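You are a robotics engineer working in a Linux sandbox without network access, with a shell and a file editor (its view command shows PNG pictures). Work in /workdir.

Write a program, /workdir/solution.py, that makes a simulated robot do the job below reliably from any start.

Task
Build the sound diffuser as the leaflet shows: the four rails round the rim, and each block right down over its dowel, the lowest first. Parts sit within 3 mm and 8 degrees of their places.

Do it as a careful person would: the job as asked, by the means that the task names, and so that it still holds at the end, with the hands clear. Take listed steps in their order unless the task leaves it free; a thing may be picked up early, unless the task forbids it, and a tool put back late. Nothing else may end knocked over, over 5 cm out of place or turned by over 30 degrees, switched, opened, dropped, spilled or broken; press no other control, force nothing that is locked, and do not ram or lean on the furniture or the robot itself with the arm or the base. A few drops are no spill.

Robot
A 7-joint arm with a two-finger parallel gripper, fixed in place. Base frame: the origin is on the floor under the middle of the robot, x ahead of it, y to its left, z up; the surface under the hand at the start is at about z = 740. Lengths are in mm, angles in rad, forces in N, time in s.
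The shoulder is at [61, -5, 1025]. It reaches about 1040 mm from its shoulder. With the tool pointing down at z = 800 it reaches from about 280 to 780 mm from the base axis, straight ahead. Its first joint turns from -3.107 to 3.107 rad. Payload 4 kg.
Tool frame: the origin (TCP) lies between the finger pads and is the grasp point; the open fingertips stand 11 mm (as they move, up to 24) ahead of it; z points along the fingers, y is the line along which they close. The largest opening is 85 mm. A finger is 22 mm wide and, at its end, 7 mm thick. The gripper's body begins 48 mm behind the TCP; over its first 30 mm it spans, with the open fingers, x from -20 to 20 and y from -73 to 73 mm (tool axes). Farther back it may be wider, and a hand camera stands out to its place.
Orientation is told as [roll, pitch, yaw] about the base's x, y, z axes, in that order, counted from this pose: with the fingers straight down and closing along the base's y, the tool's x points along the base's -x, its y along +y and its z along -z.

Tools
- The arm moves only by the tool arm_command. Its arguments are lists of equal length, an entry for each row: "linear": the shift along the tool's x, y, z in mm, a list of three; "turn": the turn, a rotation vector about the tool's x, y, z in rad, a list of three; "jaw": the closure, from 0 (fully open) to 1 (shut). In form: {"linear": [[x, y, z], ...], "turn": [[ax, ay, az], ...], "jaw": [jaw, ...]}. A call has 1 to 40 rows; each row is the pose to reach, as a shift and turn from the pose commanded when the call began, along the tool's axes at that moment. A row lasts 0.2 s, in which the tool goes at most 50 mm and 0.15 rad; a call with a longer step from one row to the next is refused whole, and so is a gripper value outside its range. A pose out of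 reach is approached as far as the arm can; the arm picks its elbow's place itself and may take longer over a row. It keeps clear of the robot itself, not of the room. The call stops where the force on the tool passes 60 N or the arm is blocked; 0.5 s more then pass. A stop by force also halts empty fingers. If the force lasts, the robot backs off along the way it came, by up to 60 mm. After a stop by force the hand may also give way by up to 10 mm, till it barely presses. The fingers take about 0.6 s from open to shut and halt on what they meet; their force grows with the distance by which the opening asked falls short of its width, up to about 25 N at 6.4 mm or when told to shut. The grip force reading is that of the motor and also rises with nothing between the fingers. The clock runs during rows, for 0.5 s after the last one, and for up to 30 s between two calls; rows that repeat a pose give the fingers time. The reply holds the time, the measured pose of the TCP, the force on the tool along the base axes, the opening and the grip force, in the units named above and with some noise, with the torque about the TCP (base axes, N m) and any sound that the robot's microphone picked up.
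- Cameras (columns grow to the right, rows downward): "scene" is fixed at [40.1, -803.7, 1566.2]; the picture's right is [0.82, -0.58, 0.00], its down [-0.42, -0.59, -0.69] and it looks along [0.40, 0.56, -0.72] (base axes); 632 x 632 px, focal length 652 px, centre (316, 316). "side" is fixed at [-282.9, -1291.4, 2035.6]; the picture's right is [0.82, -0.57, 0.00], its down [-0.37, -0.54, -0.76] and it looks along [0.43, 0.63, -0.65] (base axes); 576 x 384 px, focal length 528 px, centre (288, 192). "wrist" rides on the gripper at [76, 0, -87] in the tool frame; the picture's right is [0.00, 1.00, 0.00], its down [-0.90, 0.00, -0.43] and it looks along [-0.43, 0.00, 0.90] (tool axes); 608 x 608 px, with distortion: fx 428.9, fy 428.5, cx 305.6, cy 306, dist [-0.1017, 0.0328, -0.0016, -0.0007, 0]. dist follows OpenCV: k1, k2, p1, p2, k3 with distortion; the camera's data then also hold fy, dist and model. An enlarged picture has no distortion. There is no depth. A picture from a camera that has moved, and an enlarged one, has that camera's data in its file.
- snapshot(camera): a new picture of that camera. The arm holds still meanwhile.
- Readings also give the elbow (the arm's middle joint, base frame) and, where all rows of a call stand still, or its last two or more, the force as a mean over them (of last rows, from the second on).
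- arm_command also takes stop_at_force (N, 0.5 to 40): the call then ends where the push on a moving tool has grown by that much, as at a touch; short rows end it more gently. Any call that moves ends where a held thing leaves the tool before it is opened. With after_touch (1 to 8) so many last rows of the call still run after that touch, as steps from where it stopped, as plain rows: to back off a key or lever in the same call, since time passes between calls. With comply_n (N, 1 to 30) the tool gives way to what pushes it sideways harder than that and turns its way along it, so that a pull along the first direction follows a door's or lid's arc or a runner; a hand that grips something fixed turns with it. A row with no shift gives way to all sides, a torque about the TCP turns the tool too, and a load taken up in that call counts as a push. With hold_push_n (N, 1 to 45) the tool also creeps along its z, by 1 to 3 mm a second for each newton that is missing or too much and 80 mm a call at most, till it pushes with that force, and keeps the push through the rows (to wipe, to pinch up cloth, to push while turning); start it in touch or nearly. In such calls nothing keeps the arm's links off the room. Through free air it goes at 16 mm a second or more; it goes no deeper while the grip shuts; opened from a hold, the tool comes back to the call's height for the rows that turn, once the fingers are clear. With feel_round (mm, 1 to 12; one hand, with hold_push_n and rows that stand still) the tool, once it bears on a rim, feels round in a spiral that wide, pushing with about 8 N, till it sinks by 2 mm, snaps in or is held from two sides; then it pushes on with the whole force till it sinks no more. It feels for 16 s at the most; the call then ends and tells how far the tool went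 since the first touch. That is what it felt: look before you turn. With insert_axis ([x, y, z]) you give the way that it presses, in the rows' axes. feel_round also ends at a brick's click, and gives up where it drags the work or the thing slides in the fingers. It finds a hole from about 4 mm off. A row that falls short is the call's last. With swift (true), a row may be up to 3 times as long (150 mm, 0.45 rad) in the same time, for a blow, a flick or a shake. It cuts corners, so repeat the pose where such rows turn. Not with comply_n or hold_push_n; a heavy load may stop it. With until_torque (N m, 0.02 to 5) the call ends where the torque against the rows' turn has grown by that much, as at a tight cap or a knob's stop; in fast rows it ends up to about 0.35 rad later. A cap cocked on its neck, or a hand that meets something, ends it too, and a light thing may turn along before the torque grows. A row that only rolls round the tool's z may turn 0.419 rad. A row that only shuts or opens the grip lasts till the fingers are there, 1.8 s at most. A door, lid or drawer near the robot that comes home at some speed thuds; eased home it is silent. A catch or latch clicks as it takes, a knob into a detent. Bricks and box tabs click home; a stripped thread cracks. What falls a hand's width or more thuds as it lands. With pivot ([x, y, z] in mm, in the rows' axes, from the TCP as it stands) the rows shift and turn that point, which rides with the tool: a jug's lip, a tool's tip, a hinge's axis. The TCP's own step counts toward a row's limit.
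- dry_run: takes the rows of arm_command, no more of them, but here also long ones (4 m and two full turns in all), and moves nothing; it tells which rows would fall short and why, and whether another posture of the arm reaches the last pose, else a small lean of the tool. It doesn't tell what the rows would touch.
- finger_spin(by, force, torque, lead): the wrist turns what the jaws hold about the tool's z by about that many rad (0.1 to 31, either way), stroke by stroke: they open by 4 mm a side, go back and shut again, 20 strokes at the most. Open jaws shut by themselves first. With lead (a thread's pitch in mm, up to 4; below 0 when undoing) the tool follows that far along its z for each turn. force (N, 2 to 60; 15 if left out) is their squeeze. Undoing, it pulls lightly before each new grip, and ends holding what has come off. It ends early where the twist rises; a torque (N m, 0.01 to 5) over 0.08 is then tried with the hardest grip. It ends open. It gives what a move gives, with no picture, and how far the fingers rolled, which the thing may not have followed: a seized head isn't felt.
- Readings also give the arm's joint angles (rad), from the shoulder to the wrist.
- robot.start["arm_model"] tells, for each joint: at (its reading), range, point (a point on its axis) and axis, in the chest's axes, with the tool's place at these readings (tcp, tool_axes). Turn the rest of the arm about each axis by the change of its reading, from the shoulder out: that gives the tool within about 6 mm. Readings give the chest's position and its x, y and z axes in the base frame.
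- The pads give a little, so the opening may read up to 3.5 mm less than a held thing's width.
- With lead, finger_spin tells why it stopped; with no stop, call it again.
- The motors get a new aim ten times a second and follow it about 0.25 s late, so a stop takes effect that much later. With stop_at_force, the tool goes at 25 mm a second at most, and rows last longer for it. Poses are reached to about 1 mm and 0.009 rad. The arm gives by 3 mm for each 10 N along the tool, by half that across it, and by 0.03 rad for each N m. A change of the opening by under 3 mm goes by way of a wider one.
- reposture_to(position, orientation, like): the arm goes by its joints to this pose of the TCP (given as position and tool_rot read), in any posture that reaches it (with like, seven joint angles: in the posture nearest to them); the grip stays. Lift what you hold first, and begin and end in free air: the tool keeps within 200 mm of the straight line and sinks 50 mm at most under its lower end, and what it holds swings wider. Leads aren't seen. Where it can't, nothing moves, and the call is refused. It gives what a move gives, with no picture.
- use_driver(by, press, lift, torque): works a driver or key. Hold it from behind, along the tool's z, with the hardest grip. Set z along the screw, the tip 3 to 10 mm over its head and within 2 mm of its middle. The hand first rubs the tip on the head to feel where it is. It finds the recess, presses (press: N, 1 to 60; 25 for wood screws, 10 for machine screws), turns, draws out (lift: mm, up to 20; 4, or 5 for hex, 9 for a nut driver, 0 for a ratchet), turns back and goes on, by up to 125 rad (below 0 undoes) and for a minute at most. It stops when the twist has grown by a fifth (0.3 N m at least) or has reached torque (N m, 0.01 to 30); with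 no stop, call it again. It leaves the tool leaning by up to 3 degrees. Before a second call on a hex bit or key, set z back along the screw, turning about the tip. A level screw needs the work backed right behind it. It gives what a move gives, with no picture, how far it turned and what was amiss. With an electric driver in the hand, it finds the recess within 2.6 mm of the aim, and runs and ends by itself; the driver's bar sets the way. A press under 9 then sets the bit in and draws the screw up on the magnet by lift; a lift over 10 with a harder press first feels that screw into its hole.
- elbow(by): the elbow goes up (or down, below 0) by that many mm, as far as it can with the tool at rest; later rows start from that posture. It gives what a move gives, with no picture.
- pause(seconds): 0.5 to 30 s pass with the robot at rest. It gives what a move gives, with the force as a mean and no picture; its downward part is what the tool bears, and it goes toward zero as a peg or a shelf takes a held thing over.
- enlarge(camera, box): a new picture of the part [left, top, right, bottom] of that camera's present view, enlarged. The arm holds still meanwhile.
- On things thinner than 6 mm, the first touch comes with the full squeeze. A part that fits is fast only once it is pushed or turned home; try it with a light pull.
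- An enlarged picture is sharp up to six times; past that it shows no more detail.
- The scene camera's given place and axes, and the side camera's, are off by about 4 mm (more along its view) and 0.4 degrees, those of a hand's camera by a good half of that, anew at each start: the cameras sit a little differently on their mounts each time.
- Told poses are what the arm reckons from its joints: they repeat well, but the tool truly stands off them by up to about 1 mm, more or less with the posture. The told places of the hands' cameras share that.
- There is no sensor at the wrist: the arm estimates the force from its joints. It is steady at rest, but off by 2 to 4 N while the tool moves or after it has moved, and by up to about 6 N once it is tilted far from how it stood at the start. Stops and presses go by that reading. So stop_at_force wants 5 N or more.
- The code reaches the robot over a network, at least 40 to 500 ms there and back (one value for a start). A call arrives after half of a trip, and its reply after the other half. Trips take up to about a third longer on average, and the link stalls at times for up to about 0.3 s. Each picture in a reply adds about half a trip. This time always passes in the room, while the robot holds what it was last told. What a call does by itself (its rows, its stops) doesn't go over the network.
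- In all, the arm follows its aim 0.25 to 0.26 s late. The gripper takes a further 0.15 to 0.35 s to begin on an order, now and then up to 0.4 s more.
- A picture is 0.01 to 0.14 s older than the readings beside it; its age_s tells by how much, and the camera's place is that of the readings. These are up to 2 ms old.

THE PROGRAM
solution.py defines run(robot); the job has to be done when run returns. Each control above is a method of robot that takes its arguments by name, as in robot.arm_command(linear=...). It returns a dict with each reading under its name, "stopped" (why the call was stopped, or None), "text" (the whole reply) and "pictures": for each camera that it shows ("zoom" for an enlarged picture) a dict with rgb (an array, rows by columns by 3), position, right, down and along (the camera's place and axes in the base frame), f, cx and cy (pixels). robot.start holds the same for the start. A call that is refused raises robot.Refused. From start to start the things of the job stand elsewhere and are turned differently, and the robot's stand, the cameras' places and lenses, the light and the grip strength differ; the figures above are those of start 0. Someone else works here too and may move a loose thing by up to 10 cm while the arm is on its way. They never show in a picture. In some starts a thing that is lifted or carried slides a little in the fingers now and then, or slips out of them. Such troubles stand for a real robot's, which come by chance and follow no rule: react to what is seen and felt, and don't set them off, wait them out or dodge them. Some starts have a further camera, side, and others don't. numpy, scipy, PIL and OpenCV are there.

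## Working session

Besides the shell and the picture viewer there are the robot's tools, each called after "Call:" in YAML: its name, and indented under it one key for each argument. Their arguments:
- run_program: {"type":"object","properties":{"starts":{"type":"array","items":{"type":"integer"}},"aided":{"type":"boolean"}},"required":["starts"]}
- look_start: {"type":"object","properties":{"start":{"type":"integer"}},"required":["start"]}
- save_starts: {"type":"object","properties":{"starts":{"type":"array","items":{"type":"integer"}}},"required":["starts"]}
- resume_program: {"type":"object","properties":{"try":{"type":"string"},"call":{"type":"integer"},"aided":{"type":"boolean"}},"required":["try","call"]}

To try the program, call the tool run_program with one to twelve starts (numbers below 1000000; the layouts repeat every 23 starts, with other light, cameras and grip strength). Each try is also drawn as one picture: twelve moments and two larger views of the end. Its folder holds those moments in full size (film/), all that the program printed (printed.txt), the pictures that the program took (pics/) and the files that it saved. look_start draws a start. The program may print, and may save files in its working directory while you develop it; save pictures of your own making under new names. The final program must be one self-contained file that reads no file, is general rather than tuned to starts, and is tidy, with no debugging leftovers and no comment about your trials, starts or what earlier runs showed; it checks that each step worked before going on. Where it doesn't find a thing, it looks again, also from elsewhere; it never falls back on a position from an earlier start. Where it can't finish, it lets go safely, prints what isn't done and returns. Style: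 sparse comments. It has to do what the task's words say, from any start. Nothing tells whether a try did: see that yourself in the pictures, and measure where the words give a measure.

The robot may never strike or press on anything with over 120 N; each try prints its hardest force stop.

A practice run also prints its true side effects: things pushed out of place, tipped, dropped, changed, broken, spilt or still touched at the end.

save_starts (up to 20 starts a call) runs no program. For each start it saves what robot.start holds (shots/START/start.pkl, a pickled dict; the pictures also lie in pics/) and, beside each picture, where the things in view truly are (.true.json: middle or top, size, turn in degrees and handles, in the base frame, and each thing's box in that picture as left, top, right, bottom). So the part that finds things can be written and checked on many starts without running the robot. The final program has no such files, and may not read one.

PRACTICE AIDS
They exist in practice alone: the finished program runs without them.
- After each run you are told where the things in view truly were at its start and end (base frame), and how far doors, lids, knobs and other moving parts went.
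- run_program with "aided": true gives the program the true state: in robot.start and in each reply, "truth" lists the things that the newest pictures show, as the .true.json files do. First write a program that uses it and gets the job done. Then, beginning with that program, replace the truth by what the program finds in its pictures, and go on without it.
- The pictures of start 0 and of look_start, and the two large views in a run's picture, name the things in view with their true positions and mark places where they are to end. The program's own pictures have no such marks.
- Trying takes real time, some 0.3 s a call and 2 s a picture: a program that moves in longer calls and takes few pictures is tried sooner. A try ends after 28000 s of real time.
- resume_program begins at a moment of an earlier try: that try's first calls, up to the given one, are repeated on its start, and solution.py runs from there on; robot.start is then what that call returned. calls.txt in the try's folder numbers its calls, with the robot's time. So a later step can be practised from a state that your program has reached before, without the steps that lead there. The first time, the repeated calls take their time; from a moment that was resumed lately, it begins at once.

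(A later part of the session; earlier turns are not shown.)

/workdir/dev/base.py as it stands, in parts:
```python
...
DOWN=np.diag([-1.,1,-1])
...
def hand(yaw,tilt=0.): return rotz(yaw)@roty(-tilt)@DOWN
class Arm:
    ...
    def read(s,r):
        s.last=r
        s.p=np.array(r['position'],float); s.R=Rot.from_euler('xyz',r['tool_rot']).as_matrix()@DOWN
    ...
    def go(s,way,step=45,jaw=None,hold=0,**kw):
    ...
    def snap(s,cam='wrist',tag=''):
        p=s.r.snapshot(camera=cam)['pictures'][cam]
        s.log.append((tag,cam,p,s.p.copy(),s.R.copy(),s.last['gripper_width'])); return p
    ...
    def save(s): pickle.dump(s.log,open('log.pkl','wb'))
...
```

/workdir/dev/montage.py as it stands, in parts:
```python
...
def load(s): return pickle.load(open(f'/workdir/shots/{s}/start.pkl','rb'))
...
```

Call:
run_program:
  starts: [0]
  aided: true

```text
start 0: the program ran to its end; ended at 61 s after 53 calls; force stops 0; side effects: none; picture: runs/006_start0/film.png
truly, at the start (base frame, mm): dowel board middle [477.0, -146.0, 755.0], turned 96.0 degrees; frame rail middle [535.0, -617.0, 751.0], turned 9.0 degrees; frame rail middle [473.0, -506.0, 751.0], turned -4.0 degrees; frame rail middle [543.0, 257.0, 751.0], turned 1.0 degrees; frame rail middle [604.0, 344.0, 751.0], turned 6.0 degrees; white block middle [531.0, -315.0, 752.0], turned -71.0 degrees; white block middle [430.0, -382.0, 752.0], turned -106.0 degrees; white block middle [451.0, 40.0, 752.0], turned 52.0 degrees; white block middle [364.0, -392.0, 752.0], turned -101.0 degrees; orange block middle [392.0, 81.0, 765.0], turned -98.0 degrees; orange block middle [629.0, -171.0, 765.0], turned -83.0 degrees; orange block middle [540.0, 155.0, 765.0], turned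 -83.0 degrees; orange block middle [465.0, 120.0, 765.0], turned -157.0 degrees; teal block middle [677.0, -337.0, 777.0], turned -46.0 degrees; teal block middle [522.0, 50.0, 777.0], turned 138.0 degrees; teal block middle [640.0, -454.0, 777.0], turned -93.0 degrees
truly, at the end (base frame, mm): dowel board middle [477.0, -146.0, 755.0], turned 96.0 degrees; frame rail middle [535.0, -617.0, 751.0], turned 9.0 degrees; frame rail middle [473.0, -507.0, 751.0], turned -4.0 degrees; frame rail middle [543.0, 257.0, 751.0], turned 1.0 degrees; frame rail middle [604.0, 344.0, 751.0], turned 6.0 degrees; white block middle [531.0, -315.0, 752.0], turned -71.0 degrees; white block middle [430.0, -382.0, 752.0], turned -106.0 degrees; white block middle [451.0, 40.0, 752.0], turned 52.0 degrees; white block middle [364.0, -392.0, 752.0], turned -101.0 degrees; orange block middle [392.0, 81.0, 765.0], turned -98.0 degrees; orange block middle [629.0, -171.0, 765.0], turned -83.0 degrees; orange block middle [540.0, 155.0, 765.0], turned -83.0 degrees; orange block middle [465.0, 120.0, 765.0], turned -157.0 degrees; teal block middle [677.0, -337.0, 777.0], turned -46.0 degrees; teal block middle [522.0, 50.0, 777.0], turned 138.0 degrees; teal block middle [640.0, -454.0, 777.0], turned -93.0 degrees
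2] err [ 0.6 -0.6 10.5] [-0.003 -0.004  0.005] F [-1.2, 0.6, 2.8] w 33.9 24.3 stop stopped in row 1: the force on the tool changed by as much as was asked; the commanded pose now lies on the row's line, as far along as the tool got q [-0.333, 0.979, 0.853, 1.559, -0.841, 0.997, -1.974] [1.222, -6.283]
go t 43.4 [ 430.6 -382.6  772.5] err [-0.5  0.5 -0.1] [ 0.003  0.002 -0.004] F [-1.8, -0.4, 1.7] w 55.7 0.1 stop None q [-0.332, 0.984, 0.857, 1.55, -0.836, 1.011, -1.99] [1.222, -6.283]
go t 45.3 [ 473 -506  900] err [0.5 0.6 0. ] [ 0.     0.007 -0.002] F [1.5, 0.2, -0.1] w 55.7 0.0 stop None q [-0.614, 1.04, 0.848, 0.81, -0.698, 1.51, -2.023] [1.047, -5.411]
go t 47.1 [ 473 -506  770] err [ 0.8 -0.3  0.3] [-0.005 -0.004 -0.001] F [-1.1, 0.5, 0.8] w 55.7 0.1 stop None q [-0.586, 1.176, 0.812, 0.977, -0.782, 1.246, -1.941] [1.222, -5.76]
go t 48.9 [ 473 -506  770] err [ 0.4  0.1 -0.5] [ 0.005 -0.     0.005] F [-1.3, -0.7, 0.7] w 20.0 25.1 stop None q [-0.593, 1.18, 0.806, 0.967, -0.78, 1.26, -1.937] [1.222, -5.585]
go t 50.9 [ 473 -506  900] err [ 0.   0.2 -0.3] [-0.004  0.002 -0.003] F [-0.6, 0.2, -0.1] w 20.0 24.4 stop None q [-0.613, 1.033, 0.845, 0.824, -0.696, 1.497, -2.021] [1.047, -5.585]
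go t 53.0 [ 330. -480. 1150.] err [141.3 -25.1 -90.2] [1.028 1.146 1.079] F [-0.8, -0.4, -0.4] w 20.0 24.5 stop None q [-0.874, 1.061, 0.787, 0.031, -0.778, 2.053, -2.309] [0.698, -5.236]
[477.40931104 326.42220828]
go t 54.1 [ 473 -506  900] err [ -2.2   1.4 162.7] [-0.005 -0.007  0.006] F [-0.5, 0.8, -0.1] w 20.0 24.9 stop None q [-0.876, 1.059, 0.787, 0.024, -0.78, 2.058, -2.313] [0.698, -5.236]
go t 56.8 [ 473 -506  780] err [ 0.1  0.5 -0.2] [-0.    -0.005 -0.003] F [-0.1, 0.7, -0.7] w 20.0 25.3 stop None q [-0.604, 1.148, 0.763, 0.976, -0.733, 1.246, -1.962] [1.222, -5.585]
go t 58.3 [ 473 -506  760] err [ 0.  -0.3  9.4] [ 0.003 -0.    -0.003] F [-2.0, -0.2, -0.4] w 20.0 24.7 stop stopped in row 1: the force on the tool changed by as much as was asked; the commanded pose now lies on the row's line, as far along as the tool got q [-0.609, 1.168, 0.757, 0.967, -0.733, 1.241, -1.965] [1.222, -5.585]
go t 59.7 [ 473.  -506.3  769.4] err [-0.1 -0.2  0.1] [-0.002  0.002  0.002] F [-1.4, -1.3, 0.7] w 55.2 0.0 stop None q [-0.606, 1.166, 0.759, 0.969, -0.731, 1.236, -1.96] [1.222, -5.585]
go t 61.0 [ 472.9 -506.5  869.5] err [0.4 0.5 0.6] [-0.004  0.002  0.002] F [0.7, -0.8, 0.7] w 55.2 0.0 stop None q [-0.614, 1.049, 0.789, 0.874, -0.668, 1.419, -2.012] [1.047, -5.585]
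```

```bash
cd /workdir; cut -c1-150 runs/006_start0/printed.txt | head -36; python3 - <<'E'
import pickle, numpy as np, cv2
from PIL import Image
L=pickle.load(open('/workdir/runs/006_start0/log.pkl','rb'))
print([l[1] for l in L])
ims=[cv2.resize(L[i][2]['rgb'],(560,560)) for i in (1,4,6,2,8,10)]
Image.fromarray(np.vstack([np.hstack(ims[i:i+3]) for i in (0,3)])).save('view/m1.png')
E
```

```text
go t 2.0 [ 440. -146.  850.] err [-0.1  0.  -0.2] [ 0.001  0.003 -0.   ] F [-0.4, 0.7, 1.4] w 85.1 0.1 stop None q [-0.014, 0.524, 0.499, 1.939, -0.35
pause [439.8, -146.0, 850.1] [0.0, 0.0, 0.298] [-1.5, 0.5, 1.3] [-0.014, 0.522, 0.499, 1.941, -0.353, 0.764, -2.128]
pause [439.7, -145.9, 850.1] [0.0, 0.0, 0.3] [-0.6, 0.6, 1.8] [-0.014, 0.524, 0.499, 1.941, -0.353, 0.764, -2.128]
pause [439.8, -145.9, 850.1] [0.0, 0.0, 0.3] [-1.4, 0.0, 1.4] [-0.014, 0.524, 0.499, 1.941, -0.353, 0.764, -2.128]
pause [439.8, -145.9, 850.1] [0.0, 0.0, 0.3] [-1.1, 0.4, 1.1] [-0.014, 0.524, 0.499, 1.941, -0.353, 0.764, -2.128]
pause [439.8, -145.9, 850.1] [0.0, 0.0, 0.3] [-1.3, 0.1, 1.2] [-0.014, 0.524, 0.499, 1.941, -0.353, 0.764, -2.128]
zero [439.8, -145.9, 850.1] [0.0, 0.0, 0.3] [-0.7, 1.0, 0.8] [-0.014, 0.524, 0.499, 1.941, -0.353, 0.764, -2.128]
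zero [439.8, -145.9, 850.1] [0.0, 0.0, 0.3] [-1.0, 0.6, 0.2] [-0.014, 0.524, 0.499, 1.941, -0.353, 0.764, -2.128]
zero [439.8, -145.9, 850.1] [0.0, 0.0, 0.3] [-1.9, 0.7, 0.1] [-0.014, 0.524, 0.499, 1.941, -0.353, 0.764, -2.128]
zero [439.8, -145.9, 850.1] [0.0, 0.0, 0.3] [-2.3, 0.9, 0.0] [-0.014, 0.524, 0.499, 1.941, -0.353, 0.764, -2.128]
zero [439.8, -146.0, 850.1] [0.0, 0.0, 0.3] [-2.1, 0.9, 0.7] [-0.014, 0.524, 0.499, 1.941, -0.353, 0.764, -2.128]
zero [439.8, -146.0, 850.1] [0.0, 0.0, 0.3] [-1.9, 1.0, 1.2] [-0.014, 0.524, 0.499, 1.941, -0.353, 0.764, -2.128]
half [439.8, -145.9, 850.1] [0.0, 0.0, 0.3] [-2.1, 1.3, 1.0] [-0.014, 0.524, 0.499, 1.941, -0.353, 0.764, -2.128]
half [440.5, -145.2, 850.0] [0.0, 0.0, 0.3] [-0.7, 0.7, 1.6] [-0.01, 0.524, 0.499, 1.939, -0.353, 0.764, -2.131]
half [439.4, -144.4, 849.9] [0.0, 0.0, 0.3] [-0.2, 0.7, 1.9] [-0.01, 0.522, 0.499, 1.943, -0.353, 0.763, -2.131]
half [439.4, -144.4, 849.9] [0.0, 0.0, 0.3] [0.1, 0.7, 2.1] [-0.01, 0.522, 0.499, 1.943, -0.353, 0.763, -2.131]
half [439.4, -144.4, 849.9] [0.0, 0.0, 0.3] [-0.1, 0.2, 1.6] [-0.01, 0.522, 0.499, 1.943, -0.353, 0.763, -2.131]
half [439.4, -143.0, 849.7] [0.0, 0.0, 0.3] [0.1, 0.2, 1.7] [-0.007, 0.52, 0.501, 1.946, -0.353, 0.761, -2.133]
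snap [ 366.6 -165.4  936.9] [ 0.4124  0.1269 -0.9021]
snap [ 366.6 -165.4  936.9] [ 0.4124  0.1269 -0.9021]
snap [ 366.6 -165.4  936.8] [ 0.4124  0.1269 -0.9021]
snap [ 366.6 -165.4  936.8] [ 0.4123  0.1269 -0.9021]
go t 21.4 [ 440 -146  830] err [-0.5 -0.3  0.1] [-0.001  0.002 -0.   ] F [-1.1, -0.1, -0.7] w 85.1 0.0 stop None q [-0.033, 0.562, 0.478, 1.96, -0.384
go t 24.2 [ 430 -382  900] err [-0.2 -0.2 -0.1] [0.004 0.003 0.002] F [-0.9, 0.0, 0.2] w 55.2 0.0 stop None q [-0.431, 0.717, 0.667, 1.428, -0.461, 1.
go t 26.0 [ 430 -382  772] err [ 1.  -0.9 -0.1] [-0.001 -0.005  0.002] F [-0.3, -0.1, 1.7] w 55.2 0.0 stop None q [-0.473, 0.895, 0.578, 1.548, -0.592
go t 27.8 [ 430 -382  772] err [0.3 0.4 0.2] [-0.001 -0.005 -0.004] F [-0.9, -0.8, 0.6] w 33.9 24.7 stop None q [-0.469, 0.892, 0.578, 1.555, -0.595, 
go t 29.8 [ 430 -382  900] err [0.  0.3 0.6] [ 0.002  0.001 -0.004] F [-0.3, -0.3, -0.8] w 33.9 25.1 stop None q [-0.429, 0.714, 0.665, 1.431, -0.457,
go t 34.7 [ 330. -480. 1150.] err [ 1.1  0.2 -0.4] [-0.003  0.006  0.004] F [-0.3, 2.9, -0.6] w 33.9 24.9 stop None q [0.267, 0.386, 1.23, 2.302, -0.6
[390.91129666 305.47159985]
go t 39.2 [ 430 -382  900] err [0.8 0.2 0.7] [ 0.004 -0.004 -0.002] F [-0.1, -1.3, 1.2] w 33.9 24.6 stop None q [-0.295, 0.801, 0.958, 1.438, -0.674, 
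go t 40.5 [ 430 -382  782] err [-0.3 -0.9  0.2] [-0.003 -0.001 -0.004] F [-0.7, -0.5, 1.6] w 33.9 25.1 stop None q [-0.326, 0.967, 0.867, 1.552, -0.82
go t 42.0 [ 430 -382  762] err [ 0.6 -0.6 10.5] [-0.003 -0.004  0.005] F [-1.2, 0.6, 2.8] w 33.9 24.3 stop stopped in row 1: the force on the tool cha
go t 43.4 [ 430.6 -382.6  772.5] err [-0.5  0.5 -0.1] [ 0.003  0.002 -0.004] F [-1.8, -0.4, 1.7] w 55.7 0.1 stop None q [-0.332, 0.984, 0.857, 1.55, -
go t 45.3 [ 473 -506  900] err [0.5 0.6 0. ] [ 0.     0.007 -0.002] F [1.5, 0.2, -0.1] w 55.7 0.0 stop None q [-0.614, 1.04, 0.848, 0.81, -0.698, 1.51
go t 47.1 [ 473 -506  770] err [ 0.8 -0.3  0.3] [-0.005 -0.004 -0.001] F [-1.1, 0.5, 0.8] w 55.7 0.1 stop None q [-0.586, 1.176, 0.812, 0.977, -0.782,
go t 48.9 [ 473 -506  770] err [ 0.4  0.1 -0.5] [ 0.005 -0.     0.005] F [-1.3, -0.7, 0.7] w 20.0 25.1 stop None q [-0.593, 1.18, 0.806, 0.967, -0.78,
['wrist', 'wristzoom', 'wristzoom', 'wrist', 'wrist', 'wrist', 'scenezoom', 'wrist', 'wrist', 'wrist', 'scenezoom']
```

View /workdir/view/m1.png

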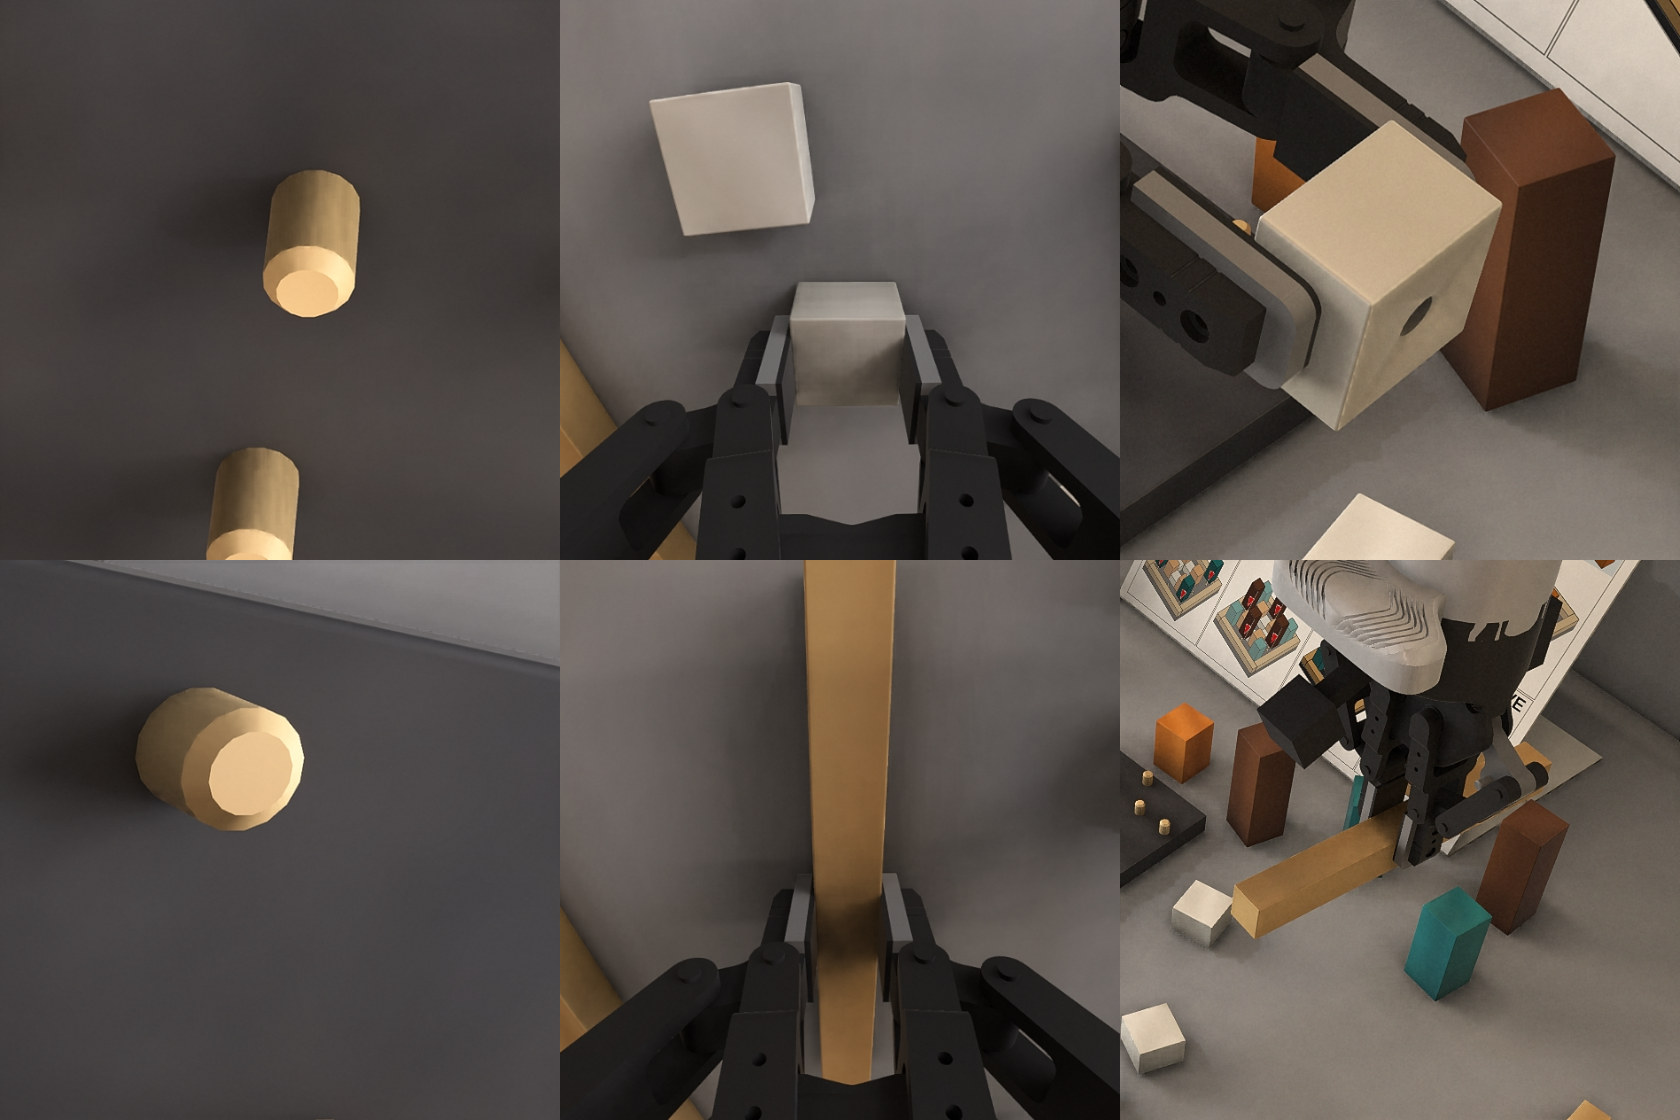

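```bash
cd /workdir; cat dev/base.py > solution.py; cat >> solution.py <<'E'
def view(target,dist,az,off):
    R=hand(az,off-0.2)
    axis=R@np.array([-np.sin(0.2),0,np.cos(0.2)])
    return np.array(target)-axis*dist-R@np.array([76,0,-87]),R
def run(robot):
    a=Arm(robot); sc=robot.start['pictures']['scene']
    a.log.append(('start','scene',sc,a.p,a.R,85))
    im=cv2.GaussianBlur(sc['rgb'].astype(np.float32),(0,0),1)+4
    v,u=np.nonzero((im[...,0]<0.6*im[...,1])&(im[...,0]<0.6*im[...,2]))
    d=np.c_[(u-sc['cx'])/sc['f'],(v-sc['cy'])/sc['f'],np.ones(len(u))]@np.array([sc['right'],sc['down'],sc['along']])
    X=sc['position']+d*((780-sc['position'][2])/d[:,2:])
    X=X[np.hypot(X[:,0],X[:,1])<1100]
    b=np.arctan2(X[:,1],X[:,0]-60); mid=np.mean(np.percentile(b,[10,90])); print('mid',mid,len(b))
    def polar(r,b,z): return [60+r*np.cos(b),r*np.sin(b),z]
    b0=np.arctan2(a.p[1],a.p[0]-60)
    a.go([(polar(400,b0,1100),None)])
    R=hand(b0+0.3)
    rot=Rot.from_matrix(R@DOWN.T).as_euler('xyz')
    try:
        r=robot.reposture_to(position=polar(400,b0,1100),orientation=rot.tolist(),like=[b0,0.15,0,1.55,0,1.45,0.3-np.pi]); a.read(r); print('repost',r['t'],r['joint angles'],r['stopped'])
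    except robot.Refused as e: print('refused',e)
    offs=[-0.9,-0.45,0,0.45,0.85]
    plan=[(470,460,0.14,o) for o in offs]+[(800,520,0.52,o) for o in offs[::-1]]
    for r,dist,off,o in plan:
        P,R=view(polar(r,mid+o,740),dist,mid+o+0.2,off)
        b1=np.arctan2(a.p[1],a.p[0]-60)
        way=[(P,R)]
        if abs(b1-mid-o)>0.7:
            m=(b1+mid+o)/2; way=[(polar(400,m,1100),hand(m+0.25))]+way
        a.go(way)
        a.snap(tag='survey')
    a.save()
E
```

```text
(no output)
```

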